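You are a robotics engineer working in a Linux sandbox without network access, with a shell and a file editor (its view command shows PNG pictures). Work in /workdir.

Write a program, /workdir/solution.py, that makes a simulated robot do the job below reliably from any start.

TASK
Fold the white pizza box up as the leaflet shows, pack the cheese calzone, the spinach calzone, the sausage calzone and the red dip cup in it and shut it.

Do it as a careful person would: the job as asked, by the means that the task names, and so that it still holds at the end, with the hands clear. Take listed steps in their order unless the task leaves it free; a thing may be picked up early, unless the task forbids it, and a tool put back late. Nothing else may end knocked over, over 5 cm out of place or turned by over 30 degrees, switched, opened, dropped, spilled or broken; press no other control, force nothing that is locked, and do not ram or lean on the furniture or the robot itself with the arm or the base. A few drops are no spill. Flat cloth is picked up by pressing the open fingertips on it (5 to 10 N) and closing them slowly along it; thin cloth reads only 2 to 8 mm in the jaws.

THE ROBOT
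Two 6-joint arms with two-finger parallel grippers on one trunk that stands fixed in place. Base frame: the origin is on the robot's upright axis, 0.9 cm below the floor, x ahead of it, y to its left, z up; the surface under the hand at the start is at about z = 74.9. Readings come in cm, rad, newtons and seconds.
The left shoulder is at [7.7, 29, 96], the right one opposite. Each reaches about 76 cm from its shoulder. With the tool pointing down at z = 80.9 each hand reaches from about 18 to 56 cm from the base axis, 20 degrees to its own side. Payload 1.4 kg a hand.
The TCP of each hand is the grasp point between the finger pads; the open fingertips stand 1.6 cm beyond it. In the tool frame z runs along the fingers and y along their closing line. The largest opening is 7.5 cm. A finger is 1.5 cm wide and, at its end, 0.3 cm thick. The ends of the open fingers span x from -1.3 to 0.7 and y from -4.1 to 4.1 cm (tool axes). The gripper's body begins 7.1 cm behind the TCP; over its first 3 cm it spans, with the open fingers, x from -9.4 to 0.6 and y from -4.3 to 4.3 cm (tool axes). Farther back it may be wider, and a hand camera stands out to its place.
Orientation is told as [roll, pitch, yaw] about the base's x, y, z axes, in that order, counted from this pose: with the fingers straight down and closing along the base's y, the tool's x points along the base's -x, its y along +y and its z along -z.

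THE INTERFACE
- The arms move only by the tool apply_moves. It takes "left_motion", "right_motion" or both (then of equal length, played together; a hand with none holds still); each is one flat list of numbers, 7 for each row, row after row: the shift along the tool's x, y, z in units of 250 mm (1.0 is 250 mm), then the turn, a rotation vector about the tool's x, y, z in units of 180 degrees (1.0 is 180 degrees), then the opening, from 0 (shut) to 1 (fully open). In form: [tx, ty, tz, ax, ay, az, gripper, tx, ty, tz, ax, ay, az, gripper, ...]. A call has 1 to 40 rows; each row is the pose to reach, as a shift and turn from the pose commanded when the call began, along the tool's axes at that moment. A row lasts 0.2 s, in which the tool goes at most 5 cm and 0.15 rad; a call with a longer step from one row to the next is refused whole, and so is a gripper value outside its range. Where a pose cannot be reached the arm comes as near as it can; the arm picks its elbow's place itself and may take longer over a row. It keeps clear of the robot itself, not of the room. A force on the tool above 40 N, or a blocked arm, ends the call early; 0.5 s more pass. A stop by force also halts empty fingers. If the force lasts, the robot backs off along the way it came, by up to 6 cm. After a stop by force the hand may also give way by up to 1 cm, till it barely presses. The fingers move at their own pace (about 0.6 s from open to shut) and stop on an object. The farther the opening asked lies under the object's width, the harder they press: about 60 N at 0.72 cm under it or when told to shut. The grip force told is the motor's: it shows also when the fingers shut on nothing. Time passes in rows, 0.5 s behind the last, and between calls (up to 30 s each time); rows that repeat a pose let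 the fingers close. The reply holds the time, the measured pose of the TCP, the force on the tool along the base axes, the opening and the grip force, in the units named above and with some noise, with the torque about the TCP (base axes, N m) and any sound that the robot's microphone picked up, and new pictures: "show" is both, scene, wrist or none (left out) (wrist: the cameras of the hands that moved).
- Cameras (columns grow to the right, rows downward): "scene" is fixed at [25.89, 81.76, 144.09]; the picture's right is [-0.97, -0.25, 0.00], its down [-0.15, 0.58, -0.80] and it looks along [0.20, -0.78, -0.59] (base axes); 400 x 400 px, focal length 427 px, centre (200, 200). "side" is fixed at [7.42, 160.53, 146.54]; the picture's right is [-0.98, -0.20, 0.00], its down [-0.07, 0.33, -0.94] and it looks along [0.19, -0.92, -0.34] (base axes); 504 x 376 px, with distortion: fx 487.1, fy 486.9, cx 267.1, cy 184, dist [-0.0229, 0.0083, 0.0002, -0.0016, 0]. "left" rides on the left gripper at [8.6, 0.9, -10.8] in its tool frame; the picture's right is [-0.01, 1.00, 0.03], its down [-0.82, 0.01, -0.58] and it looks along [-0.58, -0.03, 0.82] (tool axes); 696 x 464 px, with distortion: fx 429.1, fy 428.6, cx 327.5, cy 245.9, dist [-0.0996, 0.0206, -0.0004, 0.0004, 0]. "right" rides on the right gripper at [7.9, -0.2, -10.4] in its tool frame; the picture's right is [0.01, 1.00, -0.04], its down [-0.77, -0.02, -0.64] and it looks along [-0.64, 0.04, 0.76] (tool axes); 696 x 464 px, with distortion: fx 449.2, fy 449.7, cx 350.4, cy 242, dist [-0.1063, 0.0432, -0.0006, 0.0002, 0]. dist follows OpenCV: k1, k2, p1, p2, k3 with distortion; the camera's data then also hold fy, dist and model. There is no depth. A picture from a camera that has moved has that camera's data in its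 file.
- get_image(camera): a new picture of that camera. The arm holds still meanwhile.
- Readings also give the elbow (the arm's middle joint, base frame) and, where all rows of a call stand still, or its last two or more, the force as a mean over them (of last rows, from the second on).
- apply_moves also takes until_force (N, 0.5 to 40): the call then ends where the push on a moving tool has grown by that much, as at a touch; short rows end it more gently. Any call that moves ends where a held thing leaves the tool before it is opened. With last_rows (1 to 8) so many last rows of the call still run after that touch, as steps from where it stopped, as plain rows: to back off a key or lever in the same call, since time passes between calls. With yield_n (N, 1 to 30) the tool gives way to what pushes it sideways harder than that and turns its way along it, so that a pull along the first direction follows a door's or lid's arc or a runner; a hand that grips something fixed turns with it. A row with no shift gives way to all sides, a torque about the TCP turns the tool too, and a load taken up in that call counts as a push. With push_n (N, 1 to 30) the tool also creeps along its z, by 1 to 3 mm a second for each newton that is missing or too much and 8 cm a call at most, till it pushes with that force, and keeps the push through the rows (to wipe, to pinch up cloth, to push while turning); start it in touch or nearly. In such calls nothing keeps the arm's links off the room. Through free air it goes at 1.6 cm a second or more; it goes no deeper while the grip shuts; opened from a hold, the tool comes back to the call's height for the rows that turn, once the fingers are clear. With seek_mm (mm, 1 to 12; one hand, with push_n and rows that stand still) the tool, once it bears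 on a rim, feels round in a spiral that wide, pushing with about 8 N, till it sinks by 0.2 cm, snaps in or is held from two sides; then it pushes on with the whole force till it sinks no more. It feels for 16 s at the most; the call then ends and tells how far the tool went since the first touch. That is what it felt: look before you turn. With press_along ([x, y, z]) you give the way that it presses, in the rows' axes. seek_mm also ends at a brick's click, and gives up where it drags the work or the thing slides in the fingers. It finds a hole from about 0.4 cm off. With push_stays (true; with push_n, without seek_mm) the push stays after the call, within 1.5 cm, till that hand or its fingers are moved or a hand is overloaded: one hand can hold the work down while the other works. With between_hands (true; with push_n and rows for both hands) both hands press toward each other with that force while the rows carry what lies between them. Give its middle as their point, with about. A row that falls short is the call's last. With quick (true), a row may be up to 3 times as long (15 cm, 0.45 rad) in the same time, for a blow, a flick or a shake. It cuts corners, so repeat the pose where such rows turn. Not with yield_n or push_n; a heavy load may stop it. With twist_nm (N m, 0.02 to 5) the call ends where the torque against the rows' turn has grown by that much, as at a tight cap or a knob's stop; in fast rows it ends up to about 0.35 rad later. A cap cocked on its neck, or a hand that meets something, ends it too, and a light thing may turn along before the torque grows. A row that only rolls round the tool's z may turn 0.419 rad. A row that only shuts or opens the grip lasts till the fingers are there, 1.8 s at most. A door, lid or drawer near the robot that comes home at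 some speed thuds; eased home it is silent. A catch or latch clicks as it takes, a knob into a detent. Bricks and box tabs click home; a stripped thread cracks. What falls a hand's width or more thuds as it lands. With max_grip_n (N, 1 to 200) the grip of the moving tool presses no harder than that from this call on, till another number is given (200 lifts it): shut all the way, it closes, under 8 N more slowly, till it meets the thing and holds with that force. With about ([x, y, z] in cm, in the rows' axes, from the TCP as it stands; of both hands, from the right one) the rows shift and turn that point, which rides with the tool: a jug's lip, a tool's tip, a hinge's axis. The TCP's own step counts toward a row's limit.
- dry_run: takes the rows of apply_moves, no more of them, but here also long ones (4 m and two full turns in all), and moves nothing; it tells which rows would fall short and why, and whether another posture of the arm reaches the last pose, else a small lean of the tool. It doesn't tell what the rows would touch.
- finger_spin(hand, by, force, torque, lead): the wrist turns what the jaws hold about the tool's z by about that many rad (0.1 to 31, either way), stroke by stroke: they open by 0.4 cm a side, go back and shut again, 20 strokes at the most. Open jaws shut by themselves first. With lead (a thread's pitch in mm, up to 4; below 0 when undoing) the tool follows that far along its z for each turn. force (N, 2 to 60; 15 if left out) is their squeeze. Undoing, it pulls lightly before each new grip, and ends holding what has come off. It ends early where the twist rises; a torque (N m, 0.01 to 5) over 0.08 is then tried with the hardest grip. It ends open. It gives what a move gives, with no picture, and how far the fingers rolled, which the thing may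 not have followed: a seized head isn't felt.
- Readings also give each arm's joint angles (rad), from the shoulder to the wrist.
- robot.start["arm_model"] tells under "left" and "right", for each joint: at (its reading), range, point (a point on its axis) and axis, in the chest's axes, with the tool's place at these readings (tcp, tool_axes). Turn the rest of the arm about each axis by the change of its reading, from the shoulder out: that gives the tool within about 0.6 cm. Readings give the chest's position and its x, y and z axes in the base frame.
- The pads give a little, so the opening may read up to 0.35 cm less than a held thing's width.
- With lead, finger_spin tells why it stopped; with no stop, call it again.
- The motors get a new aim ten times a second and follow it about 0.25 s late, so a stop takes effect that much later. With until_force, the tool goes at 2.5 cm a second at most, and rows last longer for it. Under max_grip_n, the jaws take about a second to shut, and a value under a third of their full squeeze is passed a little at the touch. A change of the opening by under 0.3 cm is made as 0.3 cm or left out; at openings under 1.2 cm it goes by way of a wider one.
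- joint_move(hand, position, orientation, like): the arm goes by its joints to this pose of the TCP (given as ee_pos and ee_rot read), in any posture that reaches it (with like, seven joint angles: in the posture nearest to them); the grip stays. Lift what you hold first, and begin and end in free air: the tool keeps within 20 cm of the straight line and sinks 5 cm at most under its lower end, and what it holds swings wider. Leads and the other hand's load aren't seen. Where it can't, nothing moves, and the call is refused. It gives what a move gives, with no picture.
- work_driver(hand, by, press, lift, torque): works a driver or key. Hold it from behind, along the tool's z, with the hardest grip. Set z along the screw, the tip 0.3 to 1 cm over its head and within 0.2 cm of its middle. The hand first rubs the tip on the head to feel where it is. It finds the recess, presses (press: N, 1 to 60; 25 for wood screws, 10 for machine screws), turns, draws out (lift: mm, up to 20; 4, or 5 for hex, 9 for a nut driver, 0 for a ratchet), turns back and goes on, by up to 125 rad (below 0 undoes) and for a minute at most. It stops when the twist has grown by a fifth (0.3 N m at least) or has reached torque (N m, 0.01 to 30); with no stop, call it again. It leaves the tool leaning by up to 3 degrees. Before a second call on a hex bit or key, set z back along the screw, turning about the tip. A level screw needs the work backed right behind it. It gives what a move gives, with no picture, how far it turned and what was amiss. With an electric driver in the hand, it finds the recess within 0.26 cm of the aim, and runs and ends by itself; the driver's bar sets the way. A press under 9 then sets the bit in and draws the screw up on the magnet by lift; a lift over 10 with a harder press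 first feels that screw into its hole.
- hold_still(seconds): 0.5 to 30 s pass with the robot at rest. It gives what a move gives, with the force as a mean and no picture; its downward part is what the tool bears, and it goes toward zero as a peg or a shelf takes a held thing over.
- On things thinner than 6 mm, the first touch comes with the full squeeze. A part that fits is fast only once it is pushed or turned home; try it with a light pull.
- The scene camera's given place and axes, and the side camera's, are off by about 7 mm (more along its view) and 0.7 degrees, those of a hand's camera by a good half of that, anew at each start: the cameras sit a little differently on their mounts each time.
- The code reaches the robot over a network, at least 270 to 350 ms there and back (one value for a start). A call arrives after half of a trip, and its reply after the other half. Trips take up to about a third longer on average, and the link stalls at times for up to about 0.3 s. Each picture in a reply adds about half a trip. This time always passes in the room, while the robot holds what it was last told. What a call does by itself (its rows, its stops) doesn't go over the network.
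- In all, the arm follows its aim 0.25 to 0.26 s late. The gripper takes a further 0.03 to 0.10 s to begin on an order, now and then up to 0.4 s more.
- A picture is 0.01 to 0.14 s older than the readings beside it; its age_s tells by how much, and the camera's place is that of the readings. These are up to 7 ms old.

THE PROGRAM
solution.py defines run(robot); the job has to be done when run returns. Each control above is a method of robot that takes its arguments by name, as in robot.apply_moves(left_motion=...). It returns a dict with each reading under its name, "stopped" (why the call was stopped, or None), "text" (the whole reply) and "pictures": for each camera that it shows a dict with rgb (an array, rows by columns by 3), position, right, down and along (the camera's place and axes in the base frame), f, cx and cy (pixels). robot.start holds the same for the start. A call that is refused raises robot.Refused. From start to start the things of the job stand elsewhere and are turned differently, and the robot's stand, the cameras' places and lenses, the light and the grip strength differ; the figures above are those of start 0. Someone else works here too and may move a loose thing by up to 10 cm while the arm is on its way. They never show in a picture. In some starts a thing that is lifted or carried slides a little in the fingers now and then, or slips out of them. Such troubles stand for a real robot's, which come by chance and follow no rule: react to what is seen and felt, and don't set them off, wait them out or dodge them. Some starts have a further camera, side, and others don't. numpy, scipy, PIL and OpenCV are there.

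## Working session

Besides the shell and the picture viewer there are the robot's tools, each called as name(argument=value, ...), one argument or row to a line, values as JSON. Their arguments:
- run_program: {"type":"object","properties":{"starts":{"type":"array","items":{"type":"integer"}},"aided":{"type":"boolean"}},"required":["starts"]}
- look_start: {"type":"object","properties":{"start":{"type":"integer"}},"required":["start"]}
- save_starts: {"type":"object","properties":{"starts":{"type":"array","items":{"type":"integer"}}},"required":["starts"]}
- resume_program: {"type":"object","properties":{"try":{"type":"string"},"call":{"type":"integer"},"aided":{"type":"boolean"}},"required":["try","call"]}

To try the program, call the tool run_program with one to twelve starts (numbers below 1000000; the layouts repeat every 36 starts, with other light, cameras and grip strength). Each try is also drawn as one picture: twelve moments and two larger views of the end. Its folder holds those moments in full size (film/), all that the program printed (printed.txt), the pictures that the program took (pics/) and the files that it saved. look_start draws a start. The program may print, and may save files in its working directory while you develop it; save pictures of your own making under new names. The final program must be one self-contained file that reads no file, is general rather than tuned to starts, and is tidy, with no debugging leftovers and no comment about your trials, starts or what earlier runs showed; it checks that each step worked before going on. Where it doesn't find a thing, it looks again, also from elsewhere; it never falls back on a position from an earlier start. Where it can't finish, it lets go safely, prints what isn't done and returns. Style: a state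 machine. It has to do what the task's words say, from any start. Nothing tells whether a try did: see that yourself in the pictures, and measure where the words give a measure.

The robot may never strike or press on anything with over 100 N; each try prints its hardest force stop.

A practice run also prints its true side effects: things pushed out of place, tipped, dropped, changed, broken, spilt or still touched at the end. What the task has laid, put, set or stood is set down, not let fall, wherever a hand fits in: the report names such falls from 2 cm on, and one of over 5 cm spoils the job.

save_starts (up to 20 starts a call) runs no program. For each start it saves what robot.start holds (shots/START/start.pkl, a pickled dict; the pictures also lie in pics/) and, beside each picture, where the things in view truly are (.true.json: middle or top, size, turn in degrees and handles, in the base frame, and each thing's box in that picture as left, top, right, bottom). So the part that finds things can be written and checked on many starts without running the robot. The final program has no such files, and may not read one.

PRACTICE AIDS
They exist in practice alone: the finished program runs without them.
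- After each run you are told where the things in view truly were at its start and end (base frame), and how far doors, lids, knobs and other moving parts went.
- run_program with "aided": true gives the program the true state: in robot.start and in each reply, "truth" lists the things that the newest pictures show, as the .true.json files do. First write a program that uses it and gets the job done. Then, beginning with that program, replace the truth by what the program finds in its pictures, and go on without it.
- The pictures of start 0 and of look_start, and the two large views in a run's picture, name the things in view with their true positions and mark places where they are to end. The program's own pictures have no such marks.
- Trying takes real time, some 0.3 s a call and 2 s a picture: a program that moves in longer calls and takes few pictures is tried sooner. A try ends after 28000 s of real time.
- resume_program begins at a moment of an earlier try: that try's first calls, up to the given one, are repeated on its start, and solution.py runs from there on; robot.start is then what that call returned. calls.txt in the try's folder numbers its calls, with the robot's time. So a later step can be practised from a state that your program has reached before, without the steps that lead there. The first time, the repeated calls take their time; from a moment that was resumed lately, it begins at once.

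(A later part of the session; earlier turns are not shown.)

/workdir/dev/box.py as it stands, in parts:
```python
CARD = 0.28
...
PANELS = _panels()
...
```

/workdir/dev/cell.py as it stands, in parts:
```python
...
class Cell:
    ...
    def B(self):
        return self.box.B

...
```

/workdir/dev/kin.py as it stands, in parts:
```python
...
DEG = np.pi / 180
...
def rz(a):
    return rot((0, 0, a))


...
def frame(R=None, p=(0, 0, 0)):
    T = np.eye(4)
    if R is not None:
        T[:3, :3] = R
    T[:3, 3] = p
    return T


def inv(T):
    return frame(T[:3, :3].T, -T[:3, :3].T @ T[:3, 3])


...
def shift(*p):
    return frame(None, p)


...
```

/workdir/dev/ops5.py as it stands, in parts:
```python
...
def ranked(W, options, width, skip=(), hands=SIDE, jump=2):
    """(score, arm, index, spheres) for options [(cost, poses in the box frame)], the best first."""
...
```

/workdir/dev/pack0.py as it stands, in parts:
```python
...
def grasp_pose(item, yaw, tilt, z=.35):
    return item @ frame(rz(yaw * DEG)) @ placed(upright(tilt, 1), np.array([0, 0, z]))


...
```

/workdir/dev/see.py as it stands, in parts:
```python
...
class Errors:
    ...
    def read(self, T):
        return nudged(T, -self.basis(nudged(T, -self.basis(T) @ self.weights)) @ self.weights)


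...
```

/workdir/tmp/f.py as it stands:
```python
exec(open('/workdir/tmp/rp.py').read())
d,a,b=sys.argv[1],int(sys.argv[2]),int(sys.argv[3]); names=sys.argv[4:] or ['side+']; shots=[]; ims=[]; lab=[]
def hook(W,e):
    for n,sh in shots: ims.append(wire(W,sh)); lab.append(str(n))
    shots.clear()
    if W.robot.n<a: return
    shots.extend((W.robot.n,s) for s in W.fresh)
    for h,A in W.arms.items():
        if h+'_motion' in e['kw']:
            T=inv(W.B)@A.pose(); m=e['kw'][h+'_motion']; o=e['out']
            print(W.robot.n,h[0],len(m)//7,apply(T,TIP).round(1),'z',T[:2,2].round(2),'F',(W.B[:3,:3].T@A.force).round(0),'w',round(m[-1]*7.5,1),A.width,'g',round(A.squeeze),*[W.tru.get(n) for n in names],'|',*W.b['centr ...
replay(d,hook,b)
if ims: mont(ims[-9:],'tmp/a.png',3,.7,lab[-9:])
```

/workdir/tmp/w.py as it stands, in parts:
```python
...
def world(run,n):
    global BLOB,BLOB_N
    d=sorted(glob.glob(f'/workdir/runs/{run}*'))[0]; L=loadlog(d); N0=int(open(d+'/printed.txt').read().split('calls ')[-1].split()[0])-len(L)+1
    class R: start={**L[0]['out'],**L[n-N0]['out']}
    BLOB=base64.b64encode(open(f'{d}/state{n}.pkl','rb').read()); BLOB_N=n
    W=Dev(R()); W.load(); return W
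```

```bash
cd /workdir && cat dev/ops5.py dev/tries.py dev/pack0.py; for f in e10 e13 e14 e15 e16 e17; do echo "#### $f"; cat dev/$f.py; done
```

```text
def upright(fore, flip):
    """Tool orientation in a crease's frame: closing across the crease, leaning along it."""
    return aim((0, 0, 0), (0, np.tan(fore * DEG), -1), (0, flip, 0))[:3, :3]


def corner(R, y=0.0):
    return np.array([.6 if R[2, 0] < 0 else -.6, y, 1.55])


def placed(R, place, y=0.0):
    return frame(R, place - R @ corner(R, y))


STANCES = [(t, rot(rz(a * DEG) @ Y * t * DEG) @ rz(s * DEG) @ DOWN)
           for t in (0, 15, 30, 42) for a in range(0, 360, 45 if t else 360) for s in range(0, 360, 45)]
SHUT = hand_spheres(0)[:2 * len(FINGER)]


def overhang(R, way):
    """How far the shut fingers stand out in this level direction beyond their tip."""
    P = SHUT[:, :3] @ R.T
    up, ahead = P[:, 2] - P[:, 2].min(), P @ way + SHUT[:, 3]
    return ahead[up < 4].max() - ahead[up < .4].max()


def touching(T, block, away, S=SHUT):
    """The tool pose moved away until its fingers just touch the block."""
    s = np.arange(-.5, 7, .05)
    hit = np.nonzero(Blocks([block]).gap(np.c_[apply(T, S[:, :3]), S[:, 3]] + s[:, None, None] * np.r_[away, 0]) < 0)[0]
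    return shift(*away * (s[hit[-1]] if len(hit) else 0)) @ T


def ranked(W, options, width, skip=(), hands=SIDE, jump=2):
    """(score, arm, index, spheres) for options [(cost, poses in the box frame)], the best first."""
    P = W.B @ np.array([o[1] for o in options]); cost = np.array([o[0] for o in options]); out = []
    blocks = Blocks(W.fixed() + [b for n, b in box_blocks(W.B, W.ang).items() if n not in skip])
    for h in hands:
        A = W.arms[h]; Q, room = A.chain.ik(P); room = np.where(np.abs(np.diff(Q, axis=1)).max((1, 2), initial=0) < jump, room.min(1), -1)
        I = np.nonzero((room > .06) & (room / .35 > cost))[0]
        if not len(I): continue
        S = arm_spheres(A.chain, Q[I], width)[:, :, BULK].reshape(len(I), -1, 4)
        v = np.min([room[I] / .35, (blocks.gap(S) - 1) / 2, ((S[..., 2] - S[..., 3]).min(1) - W.table - .4) / 1.2], 0).clip(max=1) - cost[I]
        out += [(a, A, i, s) for a, i, s in zip(v, I, S) if a > 0]
    return sorted(out, key=lambda o: -o[0])


def pair(W, options, width, skip, spots, hands=SIDE, cost=lambda i, P: 0):
    """Best worker option together with a stance for the other hand on one of the spots."""
    holds = [(t * .004, [placed(R, np.r_[p, z]) for z in (CARD / 2, 6)]) for p in spots for t, R in STANCES]
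    lists = {}; best = (0,)
    for v, A, i, S in ranked(W, options, width, skip, hands)[:120]:
        if v <= best[0] + .02: break
        if A.name not in lists:
            found = ranked(W, holds, 0, (), [A.other.name])
            lists[A.name] = [np.array([f[k] for f in found]) for k in (0, 2)] + [np.array([f[3][:BULK.sum()][22::2] for f in found])]
        u, J, H = lists[A.name]; m = u > best[0]
        if not m.any(): continue
        t = np.minimum(np.minimum(v, u[m]), (gap_between(H[m], S) - 2.5) / 3) - cost(i, np.array([holds[j][1][0][:3, 3] for j in J[m]])); j = (t + .001 * np.minimum(gap_between(H[m], S[::5]), 20)).argmax()
        if min(v, t[j]) > best[0]: best = (min(v, t[j]), A, i, holds[J[m][j]][1][0])
    if not best[0]: raise Fault('no pair')
    return best


def away(W, A):
    if A.q[0] * SIDE[A.name] < 0.2: W.park(A)


def press(A, T, F, w=0):
    A.go(shift(0, 0, 3) @ T, w); A.line([shift(0, 0, 1) @ T, T, shift(0, 0, -.4) @ T], step=.8)
    A.accept(); A.send(A.aims([A.goal] * 3, (0, 0, -F)))


def lift_off(A, up=5):
    A.accept(); A.line([A.pose()] * 2 + [shift(0, 0, up) @ A.pose()])


def middle(name):
    """Where the middle of a panel lies along its crease."""
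    o = PANELS[name][3]; y = apply(inv(crease(name)), np.c_[o, np.zeros(len(o))])[:, 1]
    return (y.min() + y.max()) / 2 + (1.5 * np.sign(y.sum()) if 'wing' in name else 0)


def pinched(name, fore, flip, u, w, x, t, z=CARD / 2):
    U = upright(fore, flip); R = rot((0, -t * DEG, 0)) @ U; spot = corner(R, -np.sign(U[0, 1]) * (w / 2 + .1))
    return frame(R, (x, u + middle(name), z) - R @ spot), spot


def plan_pinch(W, name, roll=46, lean=3.0, hands=SIDE):
    C = crease(name, W.ang); D = depth_of(name) - (.28 if name == 'inner' else 0); w = 7.5; inside = w + .1 - D - .55
    keys = list(itertools.product(range(-40, 41, 10), (1, -1), (0, -2.5, 2.5) if name == 'inner' else (0, -3, 3, -6, 6) if 'side' in name else (0, -4, 4), (roll, roll - 10)))
    opts = [(abs(k[0]) * .005 + abs(k[2]) * .015 + (roll - k[3]) * .03, [C @ pinched(name, *k[:3], w, -inside, -lean, 6)[0]] + [C @ pinched(name, *k[:3], D, 0, t)[0] for t in (-lean, k[3] / 2, k[3])]) for k in keys]
    try: v, A, i, _ = ranked(W, opts, 6, family(name), hands)[0]
    except IndexError: raise Fault('no pinch')
    return v, A, keys[i]


def pinch(W, name, F=13, roll=46, lean=3.0, hands=SIDE):
    C = crease(name, W.ang); D = depth_of(name) - (.28 if name == 'inner' else 0); w = 7.5; inside = w + .1 - D - .55
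    pose = lambda *a: pinched(name, *a)
    v, A, key = plan_pinch(W, name, roll, lean, hands); k, roll = key[:3], key[3]; away(W, A.other)
    A.go(W.B @ C @ pose(*k, 7.5, -2, -lean, 7)[0], 7.5, show='both'); W.study(); H = W.B @ C
    T, spot = pose(*k, w, -inside, -lean)
    A.line(H @ shift(0, 0, 2) @ T, width=w); A.settle(.2)
    A.line([H @ shift(0, 0, 1) @ T, H @ T, H @ shift(0, 0, -.25) @ T], step=.8)
    A.accept(); A.send(A.aims([A.goal] * 2, (0, 0, -5), spot * [1, -.1, 1]))
    i0 = apply(inv(H) @ A.pose(), spot)
    A.send([A.cmd] * 8, np.linspace(7.5, D - .3, 9)[1:], loose=True); A.accept(); A.send(A.aims([A.goal] * 3, (0, 0, -F), spot * [1, .5, 1])); w1 = f'{A.width} g{A.squeeze:.0f} o{apply(inv(H) @ A.pose(), TIP)[0] + A.width / 2 - D:.1f}'
    spot = pose(*k, A.width, 0, 0)[1]; T0 = A.pose(); c = apply(T0, spot); ts = np.linspace(0, roll, 15)[1:]
    A.line([hinge(c, -H[:3, 1], t * DEG) @ T0 for t in ts], push=(0, 0, -F), spot=spot, width=[D - .3 - .32 * (t > 5) for t in ts], loose=True); peak = W.tru[name]; w2 = A.width
    A.accept(); A.line([shift(0, 0, 1.2) @ A.pose()] * 2, width=7.5)
    A.line([shift(0, 0, 3) @ A.pose(), H @ pose(*k, 7.5, -2, 0, 7)[0]], show='both'); W.box.loosen(.5, 1)
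    if name == 'inner': W.box.doubt['rim'] = 4
    W.measure(name, 0, 35)
    W.say(f'pinch {name} {A.name[0]} {key} {v:.1f} i{i0.round(1)} w{w1} {w2} peak {peak}')
    return W.ang[name] > 8


def panel_at(name, a):
    """Frame, in its crease's frame, of the panel that is pushed when this fold has got to a degrees."""
    if name != 'front': return bent(a)
    front = np.interp(a, (60, 85, 160), (0, 10, 88))
    return bent(front) @ shift(5.31, 0, 0) @ bent(a - front)


def reach_of(name):
    return 5.9 if name in ('front', 'rim') else depth_of(name)


def hooked(name, C, key, a, out=0.0, depth=1.7):
    """Pose (box frame) of the open hand whose outer finger bears on the panel at this angle, and that finger's tip."""
    fore, flip, u, r0, r1 = key; D = reach_of(name); roll = np.interp(a, (30, 100), (r0, r1))
    U = upright(fore, flip); R = bent(roll)[:3, :3] @ U; spot = corner(R, np.sign(U[0, 1]) * 3.75)
    if a < 90 + roll:
        p = apply(panel_at(name, a), (D, 0, -CARD / 2)); p = p - bent(roll)[:3, 2] * min(depth, p[2])
    else:
        p = apply(panel_at(name, a), (D - depth, 0, -CARD / 2 - .15 * np.sin((a - 90 - roll) * DEG)))
    return C @ frame(R, p + (out, u + middle(name), 0) - R @ spot), spot


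def hold_spots(name):
    return [(x, y) for x in (-6, 0, 6) for y in ((18, 22, 26, 30, 34) if PANELS[name][0] == 'lid' else (4, 8, 18) if name == 'rim' else (-8, -4, 0, 4, 8))]


def slope(W, name):
    return W.ang['rim'] + .89 * W.ang['inner'] if name == 'rim' else W.ang[name]


def plan_sweep(W, name, top, hands=SIDE):
    a0 = slope(W, name); C = crease(name, W.ang)
    keys = [(f, s, u, *r) for f in range(-40, 41, 10) for s in (1, -1) for u in ((0, -2.5, 2.5) if name == 'rim' else (0, -3, 3, -6, 6)) for r in ((-20, -20), (-10, -10), (-3, -5), (-3, 15), (-10, 0)) if r[1] < 0 or top < 155]
    opts = [(abs(k[0]) * .005 + abs(k[2]) * .02 + .1 * (k[3] > -5), [shift(0, 0, z) @ hooked(name, C, k, a, o)[0] for a, o, z in ((a0, 1.2, 5), (a0, 1.2, 0), (90, 0, 0), (top, 0, 0), (80, 3.5, 6))]) for k in keys]
    v, A, i, Th = pair(W, opts, 7.5, family(name), hold_spots(name), hands, lambda i, P: .04 * np.abs(apply(inv(C), P)[:, 1] - middle(name) - keys[i][2]))
    return v, A, keys[i], Th


def swing(W, A, name, start, end, pose, push, lead=20):
    """Pushes a panel round its crease, each step from where the hand has truly got to."""
    H = W.B @ crease(name, W.ang); grid = np.arange(start, end + 8, 1.0); log = ''
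    track = np.array([apply(inv(H) @ W.B @ p[0], p[1]) * (1, 0, 1) for p in map(pose, grid)]); a, extra, bias = start, 0.0, np.zeros(3)
    while a < end - 5 and extra < 7:
        aims = []; A.accept(); to = min(a + lead, end + 4); steps = [pose(x) for x in np.linspace(a, to, 4)[1:]]
        for T, spot, *_ in steps:
            aims += A.aims(A.chain.ik(A.reading(shift(*H[:3, :3] @ bias) @ W.B @ T)[None])[0], push(a + 5) + extra * (H @ bent(a))[:3, 2], spot)
        A.send(aims, [s[2] for s in steps] if _ else None, hold=0, loose=True)
        if _: spot = spot * [1, A.width / max(_[0], .1), 1]
        off = track - apply(inv(H) @ A.pose(), spot) * (1, 0, 1); i = np.linalg.norm(off, axis=1).argmin(); a = grid[i]; d = np.linalg.norm(off[i])
        if name == 'front' and a > 40: bias = np.clip(bias * .9 + .5 * off[i], -.8, .8)
        extra = max(0, extra + np.clip((to - a - 6) / 8, -1, 1.5)); log += f' {a:.0f}' + (f'/{d:.1f}' if d > .5 else '') + ':' + ','.join(f'{W.tru[n]:.0f}' for n in (family('front') + ['front ear+', 'front ear-'] if name in ('front', 'rim') else (name, PANELS[name][0]) if 'ear' in name else [name]))
    return log + f' x{extra:.1f}'


def sweep(W, name, top, hold=5, hands=SIDE):
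    v, A, k, Th = plan_sweep(W, name, top, hands); C = crease(name, W.ang); out = []; D = reach_of(name)
    away(W, A); press(A.other, W.B @ Th, 19); W.box.loosen(.3, .5)
    A.go(shift(0, 0, 6) @ W.B @ hooked(name, C, k, slope(W, name), 1.2)[0], 7.5, show='wrist'); W.study()
    for _ in range(3):
        a0 = slope(W, name); low = D * np.sin(a0 * DEG) < 2.6; d = D * np.sin(a0 * DEG) if low else 1.9; H = W.B @ C
        pose = lambda a: hooked(name, C, k, a, 0, np.interp(a, (90, 125), (d, 1.9))); spot = pose(0)[1]
        T = W.B @ hooked(name, C, k, a0, 1.2, d)[0]; A.line(shift(0, 0, d + 2) @ T); A.settle(.5)
        if low: A.line(shift(0, 0, -.6) @ T, step=.8); A.accept(); A.send(A.aims([A.goal] * 2, (0, 0, -4), spot)); A.accept()
        else: A.line(T, step=.8); A.settle(.3)
        A.line(W.B @ pose(a0)[0], step=.4, push=-5 * H[:3, 0] - 1 * low * Z, spot=spot)
        out.append(swing(W, A, name, a0, top, pose, lambda a: (H @ bent(a))[:3, 2] * (1 + .02 * a) * (name != 'rim') - H[:3, 0] * np.interp(a, (20, 70), (5, 2) if name == 'rim' else (4, 0)))); W.call('hold_still', seconds=hold)
        A.accept(); A.line([shift(*H[:3, 0] * 1.5 + 4 * Z) @ A.pose(), shift(*H[:3, 0] * 3.5 + 6 * Z) @ W.B @ pose(80)[0]], step=1, show='wrist', loose=True); W.box.loosen(.5, 1)
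        if name == 'rim': W.box.doubt.update(front=3)
        out.append(f'rest {W.measure(name, 0, 115):.0f};')
        if slope(W, name) > top * .35: break
    if name != 'rim': lift_off(A.other, 7); W.box.loosen(.2, .5)
    W.say(f'sweep {name} {A.name[0]} {k} {Th[:2, 3].round()} {v:.1f} ' + ' '.join(map(str, out)))
    return A


def straddled(key, a, front, r, lean, gap=None, out=0.0):
    """Pose (box frame), leading tip and opening of the hand that rolls the inner wall in while it backs the front wall."""
    fore, flip, u = key; U = upright(fore, flip); R = bent(-lean)[:3, :3] @ U; rim = np.interp(a, (20, 70, 215, 270), (0, 10, 25, 80))
    P = bent(front) @ shift(5.31, 0, 0) @ bent(rim) @ shift(.68, 0, 0) @ bent(a - front - rim); p = apply(P, (r, 0, -.3))
    if a < 95 - lean:
        p = apply(P, (5.27, 0, -.3)); d = bent(95 - lean)[:3, 0]; p = p - d * min(5.27 - r, p[2] / d[2])
    w = 0 if gap is None else np.clip((5.31 * np.cos(front * DEG) + gap - p[0]) / np.cos(lean * DEG), 1.3, 7.5); spot = corner(R, -np.sign(U[0, 1]) * (w / 2 + .1))
    return crease('front') @ frame(R, p + (out, u, 0) - R @ spot), spot, w


def carried(k, a, out=0):
    return straddled(k, a, np.interp(a, (50, 90, 158), (0, 14, 80)), 3.3, np.interp(a, (90, 175), (35, 22)), np.interp(a, (110, 150), (0, 1.5)) if a > 110 else None, out)


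def rolled(k, a):
    return straddled(k, a, np.interp(a, (160, 200, 260), (85, 82, 86)), np.interp(a, (155, 200, 235, 260), (2.9, 3.1, 3.3, 3.2)), np.interp(a, (160, 200, 240), (35, 15, 0)), .1)


HEEL = np.array([-9.0, 0, -7.1])


def heeled(k, tilt):
    return crease('front') @ placed(upright(tilt * k[1], k[1]), np.array([-.34, k[2], 2.6]))


def touched(W, A, level, force):
    """Learns the fingers' true length from a touch at a known height."""
    S = hand_spheres(A.width)[:2 * len(FINGER)]; low = (apply(A.pose(), S[:, :3])[:, 2] - S[:, 3]).min() + .03 * force - level
    A.offset = A.offset @ shift(0, 0, .6 * np.clip(low, -.7, .7)); return low


def roll_in(W):
    keys = [(f * s, s, u * s) for f in range(-30, 11, 10) for s in (1, -1) for u in (3.5, 5)]; a0 = W.ang['inner']
    opts = [(abs(k[0]) * .005 + abs(k[2]) * .02, [shift(0, 0, z) @ carried(k, a, o)[0] for a, o, z in ((a0, 1.5, 5), (a0, 1.5, 0), (100, 0, 0))] + [rolled(k, a)[0] for a in (155, 268)] + [heeled(k, 31)]) for k in keys]
    v, A, i, Th = pair(W, opts, 4, PANELS, hold_spots('rim'), SIDE, lambda i, P: .04 * np.abs(P[:, 0])); k = keys[i]
    away(W, A); press(A.other, W.B @ Th, 19); W.box.loosen(.3, .5)
    A.go(W.B @ opts[i][1][0], 0, show='wrist'); W.study(); H = W.B @ crease('front'); T, spot, _ = carried(k, a0, 1.5); T = shift(0, 0, -apply(T, spot)[2]) @ W.B @ T
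    A.line(shift(0, 0, 2) @ T); A.settle(.5); A.line(shift(0, 0, -.6) @ T, step=.8); A.accept(); A.send(A.aims([A.goal] * 2, (0, 0, -4), spot)); A.accept(); dz = touched(W, A, W.table, 4)
    A.line(shift(*-1.7 * H[:3, 0]) @ A.pose(), step=.4, push=-5 * H[:3, 0] - Z, spot=spot)
    say = lambda t: W.say(t, A, only=family('front') + ['side+', 'side-', 'front ear+', 'front ear-'])
    push = lambda a: (H @ bent(a))[:3, 2] * 1.5 * (a > 70) - H[:3, 0] * np.interp(a, (20, 70), (4, 0))
    say(f'roll {k} {v:.1f} dz{dz:.1f}' + swing(W, A, 'rim', a0, 88, lambda a: straddled(k, a, 0, 4.1, np.interp(a, (22, 50), (35, 5))), push))
    A.accept(); A.line([shift(*H[:3, 0] * 1.5 + Z) @ A.pose(), shift(0, 0, 5) @ W.B @ carried(k, 45, 3)[0]], show='wrist'); a0 = W.measure('inner', 10, 70)
    A.line(W.B @ carried(k, a0, 2.6)[0]); A.settle(.3); say(f'low {a0:.0f}'); A.line(W.B @ carried(k, a0)[0])
    say(swing(W, A, 'front', a0, 180, lambda a: carried(k, a), lambda a: np.interp(a, (160, 170), (1.5, 5)) * (H @ bent(np.interp(a, (78, 155, 170), (40, 105, 180))))[:3, 2]))
    for steps, F in (([(186, 85, r, 20, g) for r, g in zip(np.linspace(3.0, 3.0, 5), np.linspace(1.7, .1, 5))], 4), ([(a, 85, 2.9, l, .1) for a, l in ((178, 24), (170, 28), (162, 32), (155, 35))], 0)):
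        P = [straddled(k, *s) for s in steps]; A.accept()
        A.line([W.B @ p[0] for p in P], 9, 1, -F * Z, P[0][1], width=[p[2] for p in P], loose=True, show='both'); say('step')
    W.dump()
    say(swing(W, A, 'front', 160, 258, lambda a: rolled(k, a), lambda a: -Z * np.interp(a, (215, 250), (7, 3)), 20)); W.snap(A.name); W.dump()
    A.accept(); A.line([W.B @ heeled(k, k[0] * k[1])] * 3, width=1.25, loose=True); say('shut')
    A.line([W.B @ heeled(k, t) for t in np.linspace(k[0] * k[1], 29, 8)], turn=.07, loose=True); say('tilted'); W.dump()
    for F in (8, 15, 22):
        A.accept(); A.line([A.pose()] * 3, push=-F * Z, spot=HEEL, loose=True); say(f'push {F} {A.squeeze}')
    A.jaws(0, 6, loose=True, max_grip_n=15, show='both'); say(f'sq {A.squeeze}')
    A.accept(); A.line([A.pose()] * 3, loose=True); A.jaws(4, loose=True, max_grip_n=200); say('open'); lift_off(A, 8); W.snap(A.name); say('up')


def plan_ear(W, name, top, hands=SIDE):
    a0 = W.ang[name]; C = crease(name, W.ang); u = middle(name); D = depth_of(name)
    first, last = C[:3, 2], (C @ bent(top))[:3, 2]
    keys = [(t, R) for t, R in STANCES if overhang(R, last) < 1.5 and overhang(R, first) < 2.2]
    tips = [apply(C @ bent(a), (D - 1.7, u, -o)) + (0, 0, z) for a, o, z in ((a0, 2.5, 5), (a0, 2.5, -1), (45, .5, -1), (90, .5, 0), (top, .5, 0), (70, .5, 5))]
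    opts = [(t * .004 + .2 * overhang(R, last) + .03 * sum(overhang(R, (C @ bent(a))[:3, 2]) for a in (0, 50, 100)), [placed(R, p - first * overhang(R, first) * (k < 2)) for k, p in enumerate(tips)]) for t, R in keys]
    on = [(x, y) for x in (-6, 0, 6) for y in (-8, 0, 8, 18, 26) if np.hypot(*((x, y) - tips[4][:2])) > 7]
    v, A, i, Th = pair(W, opts, 0, family(PANELS[name][0]), on, hands)
    return v, A, keys[i], Th


def ear(W, name, top, hold=5, hands=SIDE):
    v, A, (t, R), Th = plan_ear(W, name, top, hands); a0 = W.ang[name]; ang = dict(W.ang); C = crease(name, ang)
    def pose(a, out=0):
        P = C @ bent(a); T = touching(placed(R, apply(P, (depth_of(name) - np.interp(a, (40, 100), (1.3, 1.9)), middle(name), 0)) - (0, 0, np.interp(a, (40, 100), (1.5, .5)))), box_blocks(np.eye(4), {**ang, name: a})[name], -P[:3, 2])
        return shift(*-P[:3, 2] * out) @ T, TIP
    away(W, A); press(A.other, W.B @ Th, 19); W.box.loosen(.3, .5); side = PANELS[name][0]; T = pose(a0, 1.3)[0]
    A.go(W.B @ shift(*C[:3, 1] * np.sign(C[2, 1]) * 5) @ T, 0, show='wrist'); W.study(); A.line(W.B @ T, step=1); A.settle(.2)
    out = [swing(W, A, name, a0 - 10, top, pose, lambda a: (W.B @ C @ bent(a))[:3, 2] * .007 * max(a, 0), 28), f'side {W.tru[side]}']
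    W.call('hold_still', seconds=hold); A.accept(); back = [W.B @ pose(a)[0] for a in np.linspace(top, top * .55 - 15, 7)]; A.line(back)
    A.line(shift(0, 0, 6) @ back[-1], show='wrist'); W.box.loosen(.3, 1); W.box.doubt[side] = 4; W.measure(name, 0, 115); lift_off(A.other, 7); W.box.loosen(.2, .5)
    W.say(f'ear {name} {A.name[0]} {t} {v:.1f} ' + ' '.join(out))


def gripped(W, name, fore, flip, u):
    U = upright(fore, flip)
    return crease(name, W.ang) @ placed(U, np.array([-.34 * (name == 'front'), u + middle(name), depth_of(name) - 2.8]))


def move_box(W, Bt):
    walls = [n for n in ('side+', 'side-') if W.ang[n] > 55] + ['front'] * int(W.ang['inner'] > 80); M = inv(W.B) @ Bt
    keys = list(itertools.product(walls, range(-40, 41, 10), (1, -1), (0, -3, 3)))
    opts = [(abs(k[1]) * .005 + abs(k[3]) * .02, [shift(0, 0, z) @ between(np.eye(4), M, t) @ gripped(W, *k) for t, z in ((0, 6), (0, 0), (.5, 0), (1, 0), (1, 6))]) for k in keys]
    v, A, i, _ = ranked(W, opts, 4, PANELS)[0]; T = gripped(W, *keys[i]); W.park(A.other)
    A.go(W.B @ shift(0, 0, 6) @ T, 5, show='wrist'); W.study(); A.line(W.B @ T, step=1); A.settle(.4); A.jaws(0); w = A.width
    A.line([shift(0, 0, .7) @ between(W.B, Bt, t) @ T for t in np.linspace(0, 1, 6)] + [Bt @ T], step=1, turn=.04)
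    W.box.B = Bt; W.box.loosen(1.5, 4); A.jaws(4); A.line(shift(0, 0, 7) @ A.pose(), show='both'); W.study()
    W.say(f'move {A.name[0]} {keys[i]} {v:.1f} w{w} {W.B[:2, 3].round(1)}')
def tries(W, f, *a, **k):
    for _ in range(3):
        try:
            if f(W, *a, **k): return
        except Fault as e:
            print(str(e)[:100])
            if str(e).startswith('no'): raise
            for A in W.arms.values(): lift_off(A)


SPOTS = [(-3.1, -5.7, 0), (5.7, -3.1, 90), (3.1, 5.9, 0)]


def grasp_pose(item, yaw, tilt, z=.35):
    return item @ frame(rz(yaw * DEG)) @ placed(upright(tilt, 1), np.array([0, 0, z]))


def pack(W, name, spot):
    T = W.things.pop(name)[0].copy(); T[2, 3] = W.table; I = inv(W.B) @ T; cup = 'cup' in name
    S = frame(rz(spot[2] * DEG), (*spot[:2], CARD / 2))
    keys = list(itertools.product(range(0, 360, 30) if cup else (90, 270), (0, 90, 180, 270) if cup else (90, 270), range(-10, 41, 10)))
    opts = [(abs(t) * .006, [shift(0, 0, z) @ grasp_pose(F, y, t) for F, y, z in ((I, a, 0), (I, a, 8), (S, b, 8), (S, b, 0))]) for a, b, t in keys]
    v, A, i, _ = ranked(W, opts, 7.5, PANELS, jump=9)[0]; P = [W.B @ p for p in opts[i][1]]; W.park(A.other)
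    A.go(P[1], 7.5, show='wrist'); A.line(shift(0, 0, 3) @ P[0]); A.settle(.3); A.line(P[0], step=.8); A.settle(.25)
    A.jaws(0, 8, max_grip_n=4); log = f'w{A.width} g{A.squeeze} z{apply(A.pose(), TIP)[2] - W.table:.1f}'
    A.line(P[1], step=1); n = 12
    Q = A.chain.ik(np.array([A.reading(p) for p in P[1:3]]))[0]; turn = wrap(np.arctan2(*P[2][1::-1, 1]) - np.arctan2(*P[1][1::-1, 1])); free = Q[1, 0] - Q[0, 0] - (Q[1, 5] - Q[0, 5]); turn += 2 * np.pi * round((free - turn) / 2 / np.pi)
    A.line([frame(rz(turn * t) @ P[1][:3, :3], P[1][:3, 3] * (1 - t) + t * P[2][:3, 3]) for t in np.linspace(0, 1, n)[1:]], step=2.5, show='wrist'); A.settle(.4); log += f' w{A.width}'
    A.line(P[3], step=.8); A.settle(.3); A.jaws(A.width + 1.3, max_grip_n=200); A.line(P[2], show='wrist')
    W.say(f'pack {name} {A.name[0]} {keys[i]} {v:.1f} {log} {apply(inv(W.B), W.tthings[name][0][:3, 3]).round(1)}', only=[])


def wing_grip(k, a):
    s, y, flip, t0, t1 = k; name = 'wing' + s
    p = apply(unfold({'back': a, name: 92})[name], (12.1 * (1 if s == '+' else -1), y, 0))
    return aim(p, (0, np.tan(np.interp(a, (0, 90), (t0, t1)) * DEG), -1), (0, flip, 0), np.array([0, 0, .8]))


def raise_lid(W):
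    keys = list(itertools.product('+-', (32, 29, 26), (1, -1), (-20, 0), (30, 45)))
    opts = [((32 - k[1]) * .02 + (k[3] + 45 - k[4] + 20) * .005, [shift(0, 0, 5) @ wing_grip(k, 0)] + [wing_grip(k, a) for a in (0, 45, 90)]) for k in keys]
    v, A, i, _ = ranked(W, opts, 3, PANELS)[0]; k = keys[i]; W.park(A.other); log = ''
    A.go(W.B @ opts[i][1][0], 3.5, show='wrist'); W.study(); A.line(W.B @ wing_grip(k, 0), step=1); A.settle(.3); A.jaws(0, 6, max_grip_n=6); log += f'w{A.width} g{A.squeeze}'
    for a, b in ((0, 45), (45, 90), (90, 45)):
        A.line([W.B @ wing_grip(k, x) for x in np.linspace(a, b, 10)[1:]], step=2.5); log += f" {W.tru['back']},{W.tru['lid']}"
    A.jaws(3.5, max_grip_n=200); A.line(A.pose() @ shift(0, 0, -6), show='both'); W.measure('back', 0, 50)
    W.say(f'raise {A.name[0]} {k} {v:.1f} {log}', only=family('back') + ['back ear+', 'back ear-'])


def lid_pose(k, a, out=0):
    fore, flip, u, r1 = k; lean = np.interp(a, (100, 180), (40, 15)); R = bent(-lean)[:3, :3] @ upright(fore, flip); back = min(a, 90)
    P = bent(back) @ shift(5.3, 0, 0) @ bent(a - back); r = np.interp(a, (100, 150), (17.3, r1)); p = apply(P, (r, 0, -.3))
    if a < 95 - lean:
        p = apply(P, (20.3, 0, -.3)); d = bent(95 - lean)[:3, 0]; p = p - d * min(20.3 - r, p[2] / d[2])
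    return crease('back') @ placed(R, p + (out, u, 0)), corner(R)


def shut(W):
    a0 = W.ang['back']; keys = list(itertools.product(range(-30, 31, 10), (1, -1), (-5, 0, 5), (17.3, 13, 10)))
    opts = [(abs(k[0]) * .004 + abs(k[2]) * .02 + (17.3 - k[3]) * .02, [shift(0, 0, 5) @ lid_pose(k, a0, 4)[0]] + [lid_pose(k, a, o)[0] for a, o in ((a0, 4), (60, 0), (100, 0), (140, 0), (180, 0))]) for k in keys]
    v, A, i, _ = ranked(W, opts, 0, PANELS)[0]; k = keys[i]; W.park(A.other); log = ''
    A.go(W.B @ opts[i][1][0], 0, show='wrist'); W.study(); A.line([W.B @ lid_pose(k, a0, o)[0] for o in (4, 0)])
    marks = (a0, 60, 90, 120, 140, 155, 165, 170, 175, 180, 183)
    for a, b in zip(marks, marks[1:]):
        A.line([W.B @ lid_pose(k, x)[0] for x in np.linspace(a, b, 6)[1:]], step=2.5); log += f' {b}:' + ','.join(f'{W.tru[n]:.0f}' for n in family('back') + ['back ear+'])
    W.say(f'shut {A.name[0]} {k} {v:.1f} {log}', A, only=[]); lift_off(A, 8); W.ang.update(back=90, lid=90); W.park(A, show='both'); W.call('hold_still', seconds=10); W.snap('scene'); W.say('end')
#### e10
def calibrate(W):
    first = [s for s in W.fresh if s.camera in SIDE]
    for A in W.arms.values(): W.park(A)
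    W.find_box(shift(41, 7, 74.3), 26, 180, first)
    for A in W.arms.values():
        away(W, A.other); shots = [s for s in first if s.camera == A.name]
        for h, spins in ((15, (0, 180)), (11, (90, 270)), (12, (45, 135, 225, 315))):
            opts = [(t * .01 + abs(y - 3) * .01, [placed(rot(Y * -t * DEG) @ rz(s * DEG) @ DOWN, np.array([0, y, h]))]) for t in (0, 15) for s in spins for y in (-8, 12, 20)]
            for _, _, i, _ in ranked(W, opts, 7.5, (), [A.name])[:1]:
                A.go(W.B @ opts[i][1][0], 7.5, show='wrist'); W.study(); shots += W.fresh
        A.offset = tool_offset(shots)


def main(robot):
    W = Dev(robot); W.things = W.tthings
    W.things['leaflet'] = (frame(rz(.15), [80, 8, 75]), (-12, -22, 0), (12, 22, 27))
    calibrate(W)
    for name in ('side+', 'side-'):
        for _ in range(3):
            try:
                if pinch(W, name): break
            except Fault as e:
                print(str(e)[:100])
                for A in W.arms.values(): lift_off(A)
        sweep(W, name, 145)
    W.dump()
    for name in ('front ear+', 'front ear-', 'back ear+', 'back ear-'):
        ear(W, name, 148)
    W.dump()
#### e13
def main(robot):
    W = Dev(robot); W.load()
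    move_box(W, frame(rz(177 * DEG), (40, 15, W.B[2, 3])))
    for name in ('side+', 'side-'): sweep(W, name, 166, 1)
    tries(W, pinch, 'inner')
    W.dump()
    for name in ('front ear+', 'front ear-', 'back ear+', 'back ear-'):
        ear(W, name, 138, 1)
    W.dump()
    roll_in(W)
    W.dump()
#### e14
def main(robot):
    W = Dev(robot); W.load()
    roll_in(W)
    W.dump()
#### e15
def main(robot):
    W = Dev(robot); W.load(); A = W.arms['left']; H = W.B @ crease('front'); out = H[:3, 0]; along = H[:3, 1]
    say = lambda t: W.say(t + f' {apply(inv(W.B) @ A.pose(), HEEL).round(1)}', A, only=family('front') + ['side+'])
    A.accept(); A.jaws(0, 6, loose=True, max_grip_n=6); say(f'sq {A.squeeze}')
    A.accept(); A.line([A.pose()] * 3, push=-24 * Z, spot=HEEL, loose=True); say('press')
    for d in (2, -2, -2, 2):
        A.accept(); A.line([shift(*along * d) @ A.pose()], step=.3, push=-24 * Z + 5 * d * along, spot=HEEL, loose=True); say(f'slide {d}')
    A.accept(); A.line([A.pose()] * 3, loose=True); A.jaws(5, loose=True, show='both', max_grip_n=200); say('open'); lift_off(A, 8); W.snap(A.name); say('up'); W.dump()
#### e16
def main(robot):
    W = Dev(robot); W.load(); lift_off(W.arms['right'], 8)
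    W.ang.update({'front': 89.5, 'rim': 86, 'inner': 94, 'side+': 89, 'side-': 89, 'front ear+': 90, 'front ear-': 90}); W.box.loosen(1, 2); W.study([W.snap('left'), W.snap('right')])
    for name, top in (('wing+', 168), ('wing-', 168), ('flap', 155)):
        tries(W, pinch, name); sweep(W, name, top, 1); W.dump()
#### e17
def main(robot):
    W = Dev(robot); W.load(); W.things = dict(W.things)
    for name, spot in zip(('cheese calzone', 'spinach calzone', 'sausage calzone', 'red dip cup'), SPOTS + [(-4.5, 4, 0)]): pack(W, name, spot)
    W.dump(); raise_lid(W); W.dump(); shut(W)
```

```bash
cd /workdir && cat tools/mock.py tools/util.py tmp/w.py tmp/f.py tools/mont.py
```

```text
"""Kinematic stand-in for smoke tests: python3 tools/mock.py START"""
import sys; sys.path.insert(0,'/workdir/tools')
from util import *
import os
os.chdir('/workdir/tmp')
G={}; exec(compile(open('/workdir/solution.py').read(),'solution.py','exec'),G)
frame,rot,inv,pose_of,rpy_of=[G[k] for k in 'frame rot inv pose_of rpy_of'.split()]
G['MOCK']=True
def _find(W,*a,**k):
    if W.B[0,3]==0: W.box.B=frame(G['rz'](np.radians(W.b['yaw'])),W.b['centre'])
def _measure(W,name,lo,hi,shots=None): W.ang[name]=(lo+hi)/2+5; return W.ang[name]
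G['Cell'].find_box=_find; G['Cell'].study=lambda *a:True; G['Cell'].measure=_measure; G['tool_offset']=lambda s:np.eye(4)
_a=G['Arm'].aims; G['Arm'].aims=lambda s,Q,push=(0,0,0),spot=None:_a(s,Q)
_l=G['Dev'].load
def _load(W):
    _l(W)
    for A in W.arms.values(): A.restart()
G['Dev'].load=_load
class Mock:
    class Refused(Exception): pass
    def __init__(s,i):
        if ':' in i:
            import glob; r,n=i.split(':'); s.start=dict([e for e in loadlog(glob.glob(f'/workdir/runs/{r}*')[0]) if e['n']==int(n)][-1]['out']); o=start(18); s.start['pictures']=o['pictures']; s.start['arm_model']=o['arm_model']
        else: o=s.start=start(int(i)); s.start['truth']=list(truth(int(i)).values())
        s.T={h:pose_of(s.start[h+'_ee_pos'],s.start[h+'_ee_rot']) for h in('left','right')}; s.w={h:7.5 for h in s.T}
        s.M={}
        for h in s.T:
            p=s.start['pictures'][h]; s.M[h]=inv(pose_of(o[h+'_ee_pos'],o[h+'_ee_rot']))@frame(np.array([p['right'],p['down'],p['along']]).T,p['position'])
        s.ch={h:G['Chain'](h,s.start['arm_model'][h]) for h in s.T}; s.q={h:s.ch[h].ik(s.T[h])[0] for h in s.T}; s.cmd=dict(s.T); s.t=0
    def reply(s,cams=()):
        o=dict(stopped=None,text='',truth=s.start['truth'],pictures={},clock=s.t)
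        for h,T in s.T.items():
            o.update({h+'_ee_pos':T[:3,3].tolist(),h+'_ee_rot':rpy_of(T).tolist(),h+'_grip_width':s.w[h],h+'_gripper_force':10.,h+'_contact_force':[0,0,0]})
        for c in cams:
            p=dict(s.start['pictures'][c])
            if c in s.T: C=s.T[c]@s.M[c]; p.update(position=C[:3,3],right=C[:3,0],down=C[:3,1],along=C[:3,2])
            o['pictures'][c]=p
        return o
    def apply_moves(s,show='none',**kw):
        hs=[h for h in s.T if h+'_motion' in kw]
        for h in hs:
            R=np.array(kw[h+'_motion']).reshape(-1,7); assert len(R)<=40 and 0<=R[:,6].min() and R[:,6].max()<=1, R[:,6]; last=np.eye(4)
            for r in R:
                D=frame(rot(r[3:6]*np.pi),r[:3]*25); d,a=G['apart'](D,last); last=D
                if d>5.001 or a>.1501: raise s.Refused('step')
                q=s.ch[h].ik(s.cmd[h]@D)[0]; dead=G['Arm'].DEAD+.00055*np.abs(s.ch[h].jacobian(q)[2]); q=q+G['Arm'].SAG; s.q[h]=np.clip(s.q[h],q-dead,q+dead)
            s.cmd[h]=s.cmd[h]@D; s.T[h]=s.ch[h].fk(s.q[h]); s.w[h]=R[-1,6]*7.5
        s.t+=len(R)*.2+.9
        return s.reply(hs*(show in('wrist','both'))+['scene']*(show in('scene','both')))
    def get_image(s,camera): return s.reply([camera])
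    def hold_still(s,seconds): return s.reply()
if __name__=='__main__':
    for i in sys.argv[1:]: G['run'](Mock(i))
import json,glob,pickle,numpy as np,cv2
np.set_printoptions(precision=3,suppress=True,linewidth=200)
def truth(i):
    T={}
    for f in glob.glob(f'/workdir/shots/{i}/pics/*.true.json'):
        for t in json.load(open(f))['things']: T[t['name']]=t
    return T
def start(i): return pickle.load(open(f'/workdir/shots/{i}/start.pkl','rb'))
def loadpic(f):
    c=json.load(open(f[:-4]+'.json'))
    for k in ('position','right','down','along','dist'):
        if k in c: c[k]=np.array(c[k],float)
    c['rgb']=cv2.imread(f)[:,:,::-1].copy()
    return c
def proj(c,P):
    P=np.asarray(P,float)-c['position']
    z=P@c['along']; x=P@c['right']/z; y=P@c['down']/z
    if 'dist' in c:
        k1,k2,p1,p2,k3=c['dist']; r=x*x+y*y; s=1+k1*r+k2*r*r+k3*r**3
        x,y=x*s+2*p1*x*y+p2*(r+2*x*x),y*s+p1*(r+2*y*y)+2*p2*x*y
    return np.stack([c['f']*x+c['cx'],c.get('fy',c['f'])*y+c['cy']],-1)
def Rz(a): return np.array([[np.cos(a),-np.sin(a),0],[np.sin(a),np.cos(a),0],[0,0,1]])
def rect(c,centre,yaw,s=20,xr=(-20,20),yr=(-26,45)):
    X,Y=np.meshgrid(np.arange(xr[0],xr[1],1/s),np.arange(yr[0],yr[1],1/s),indexing='ij')
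    P=np.stack([X,Y,0*X],-1)@Rz(yaw).T+centre
    uv=proj(c,P).astype(np.float32)
    return cv2.remap(c['rgb'][:,:,::-1].copy(),uv[...,0]-0.5,uv[...,1]-0.5,cv2.INTER_CUBIC)
def loadlog(d):
    L=pickle.load(open(d+'/log.pkl','rb'))
    for e in L:
        for p in e['out']['pictures'].values():
            p['rgb']=cv2.imdecode(p.pop('png'),1)[:,:,::-1].copy()
    return L
def lastrun(k=1):
    return sorted(glob.glob('/workdir/runs/*'),key=lambda s:int(s.split('/')[-1].split('_')[0]))[-k]
"""W for a dumped state, with the current solution.py: world('046',220)"""
import sys,glob,pickle,base64; sys.path.insert(0,'/workdir/tools')
from util import loadlog
exec(open('/workdir/solution.py').read())
np.set_printoptions(precision=2,suppress=True,linewidth=170)
def world(run,n):
    global BLOB,BLOB_N
    d=sorted(glob.glob(f'/workdir/runs/{run}*'))[0]; L=loadlog(d); N0=int(open(d+'/printed.txt').read().split('calls ')[-1].split()[0])-len(L)+1
    class R: start={**L[0]['out'],**L[n-N0]['out']}
    BLOB=base64.b64encode(open(f'{d}/state{n}.pkl','rb').read()); BLOB_N=n
    W=Dev(R()); W.load(); return W
exec(open('/workdir/tmp/rp.py').read())
d,a,b=sys.argv[1],int(sys.argv[2]),int(sys.argv[3]); names=sys.argv[4:] or ['side+']; shots=[]; ims=[]; lab=[]
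def hook(W,e):
    for n,sh in shots: ims.append(wire(W,sh)); lab.append(str(n))
    shots.clear()
    if W.robot.n<a: return
    shots.extend((W.robot.n,s) for s in W.fresh)
    for h,A in W.arms.items():
        if h+'_motion' in e['kw']:
            T=inv(W.B)@A.pose(); m=e['kw'][h+'_motion']; o=e['out']
            print(W.robot.n,h[0],len(m)//7,apply(T,TIP).round(1),'z',T[:2,2].round(2),'F',(W.B[:3,:3].T@A.force).round(0),'w',round(m[-1]*7.5,1),A.width,'g',round(A.squeeze),*[W.tru.get(n) for n in names],'|',*W.b['centre'][:2],W.b['tilt'] or '',(o['stopped'] or '')[:60])
replay(d,hook,b)
if ims: mont(ims[-9:],'tmp/a.png',3,.7,lab[-9:])
import sys, cv2, numpy as np
def mont(files, out, cols, scale=1.0, labels=None):
    ims=[cv2.imread(f) if isinstance(f,str) else f for f in files]
    ims=[cv2.resize(i,None,fx=scale,fy=scale,interpolation=cv2.INTER_AREA if scale<1 else cv2.INTER_CUBIC) for i in ims]
    h=max(i.shape[0] for i in ims); w=max(i.shape[1] for i in ims)
    rows=(len(ims)+cols-1)//cols
    M=np.zeros((rows*h,cols*w,3),np.uint8)
    for k,i in enumerate(ims):
        r,c=divmod(k,cols)
        M[r*h:r*h+i.shape[0],c*w:c*w+i.shape[1]]=i
        t=labels[k] if labels else (files[k][-28:] if isinstance(files[k],str) else '')
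        cv2.putText(M,t,(c*w+3,r*h+13),cv2.FONT_HERSHEY_SIMPLEX,0.45,(0,0,0),3)
        cv2.putText(M,t,(c*w+3,r*h+13),cv2.FONT_HERSHEY_SIMPLEX,0.45,(0,255,255),1)
    cv2.imwrite(out,M)
if __name__=='__main__':
    mont(sys.argv[4:],sys.argv[1],int(sys.argv[2]),float(sys.argv[3]))
```

```bash
cd /workdir && ls runs/057*/ runs/057*/film | head -40; python3 tools/mock.py 057:402
```

```text
runs/057_start18/:
calls.txt
film
film.png
log.pkl
pics
printed.txt
solution.py
state324.pkl
state370.pkl
state402.pkl

runs/057_start18/film:
00_623s.png
01_658s.png
02_679s.png
03_701s.png
04_739s.png
05_758s.png
06_780s.png
07_782s.png
08_803s.png
09_867s.png
10_888s.png
11_933s.png
[412] pack cheese calzone l (90, 270, 0) 1.0 w0.0 g10.0 z0.4 w0.0 [  1.  -36.5   0.5] | 40.5 16.3 175.0 
Traceback (most recent call last):
  File "solution.py", line 1456, in run
    main(r)
  File "solution.py", line 1424, in main
    for name, spot in zip(('cheese calzone', 'spinach calzone', 'sausage calzone', 'red dip cup'), SPOTS + [(-4.5, 4, 0)]): pack(W, name, spot)
  File "solution.py", line 1376, in pack
    v, A, i, _ = ranked(W, opts, 7.5, PANELS, jump=9)[0]; P = [W.B @ p for p in opts[i][1]]; W.park(A.other)
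IndexError: list index out of range
calls 412 cpu 0.2
```

View /workdir/tmp/lay.png

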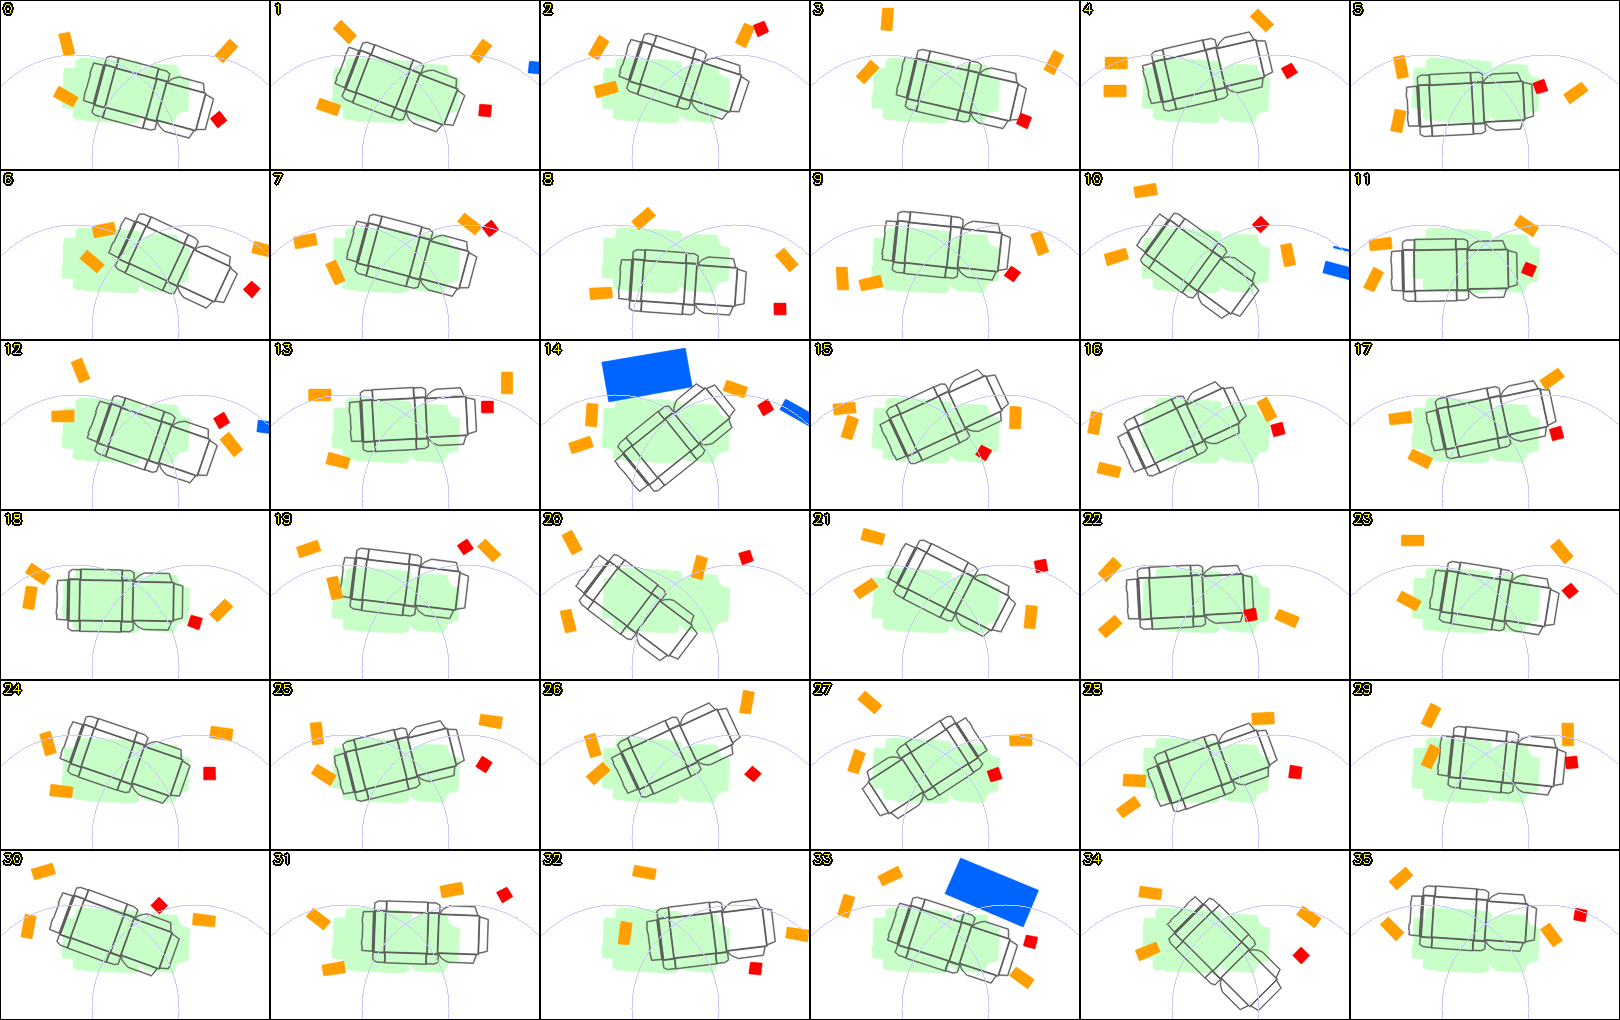

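```bash
cd /workdir && cat > tmp/d1.py <<'E'
exec(open('/workdir/tmp/w.py').read())
W=world('057',402)
for n,b in W.things.items(): print(n,b[0][:3,3],np.degrees(np.arctan2(b[0][1,0],b[0][0,0])).round(),b[2]-np.array(b[1]))
print(W.B[:3,3],W.ang)
name='spinach calzone'
T = W.things.pop(name)[0].copy(); T[2, 3] = W.table; I = inv(W.B) @ T
for a in (90,270):
  for t in range(-10,41,10):
    o=[(0,[shift(0,0,z)@grasp_pose(I,a,t) for z in (0,8)])]
    print('pick',a,t,[(round(v,2),A.name) for v,A,_,_ in ranked(W,o,7.5,PANELS,jump=9)],end=' | ')
    for spot in SPOTS:
      S = frame(rz(spot[2] * DEG), (*spot[:2], CARD / 2))
      o=[(0,[shift(0,0,z)@grasp_pose(S,a,t) for z in (0,8)])]
      print([(round(float(v),1),A.name[0]) for v,A,_,_ in ranked(W,o,7.5,PANELS,jump=9)],end=' ')
    print()
E
python3 tmp/d1.py
```

```text
cheese calzone [41.4 52.7 75.5] -9.0 [10.8  5.3  2.1]
spinach calzone [53.3 48.8 75.5] 56.0 [10.8  5.3  2.1]
sausage calzone [ 35.  -42.9  75.5] 136.0 [10.8  5.3  2.1]
red dip cup [ 29.2 -29.8  75.7] 164.0 [5.6 5.6 2.6]
leaflet [77.7  4.6 87.7] -97.0 [42.  19.3 26.5]
filling hopper [ 60.2 -63.2  77.7] 92.0 [19.4  5.6  6.5]
[39.42 16.2  74.98] {'base': 0.0, 'front': 89.5, 'rim': np.float64(85.92194647456166), 'inner': np.float64(93.10997216750161), 'back': 0.0, 'lid': 0.0, 'flap': np.float64(75.19753155052173), 'side+': np.float64(91.30756553082533), 'wing+': np.float64(92.09144113636799), 'back ear+': np.float64(80.37764135877197), 'front ear+': np.float64(90.01570782205157), 'side-': np.float64(89.48401986694802), 'wing-': np.float64(95.63963939856318), 'back ear-': np.float64(79.30145039769667), 'front ear-': np.float64(89.91351708009176)}
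pick 90 -10 [] | [] [(1.0, 'l')] [] 
pick 90 0 [] | [] [(1.0, 'l')] [] 
pick 90 10 [] | [] [(1.0, 'l')] [] 
pick 90 20 [] | [] [(1.0, 'l')] [(0.3, 'r')] 
pick 90 30 [] | [] [(1.0, 'l')] [(0.4, 'r')] 
pick 90 40 [] | [] [] [] 
pick 270 -10 [] | [(1.0, 'l')] [(0.8, 'l')] [(1.0, 'l'), (0.4, 'r')] 
pick 270 0 [] | [(1.0, 'l')] [(1.0, 'l')] [(1.0, 'l')] 
pick 270 10 [] | [(0.8, 'l')] [(1.0, 'l')] [(1.0, 'l')] 
pick 270 20 [] | [] [(1.0, 'l')] [(0.4, 'l')] 
pick 270 30 [] | [] [(1.0, 'l')] [] 
pick 270 40 [] | [] [] [] 
```

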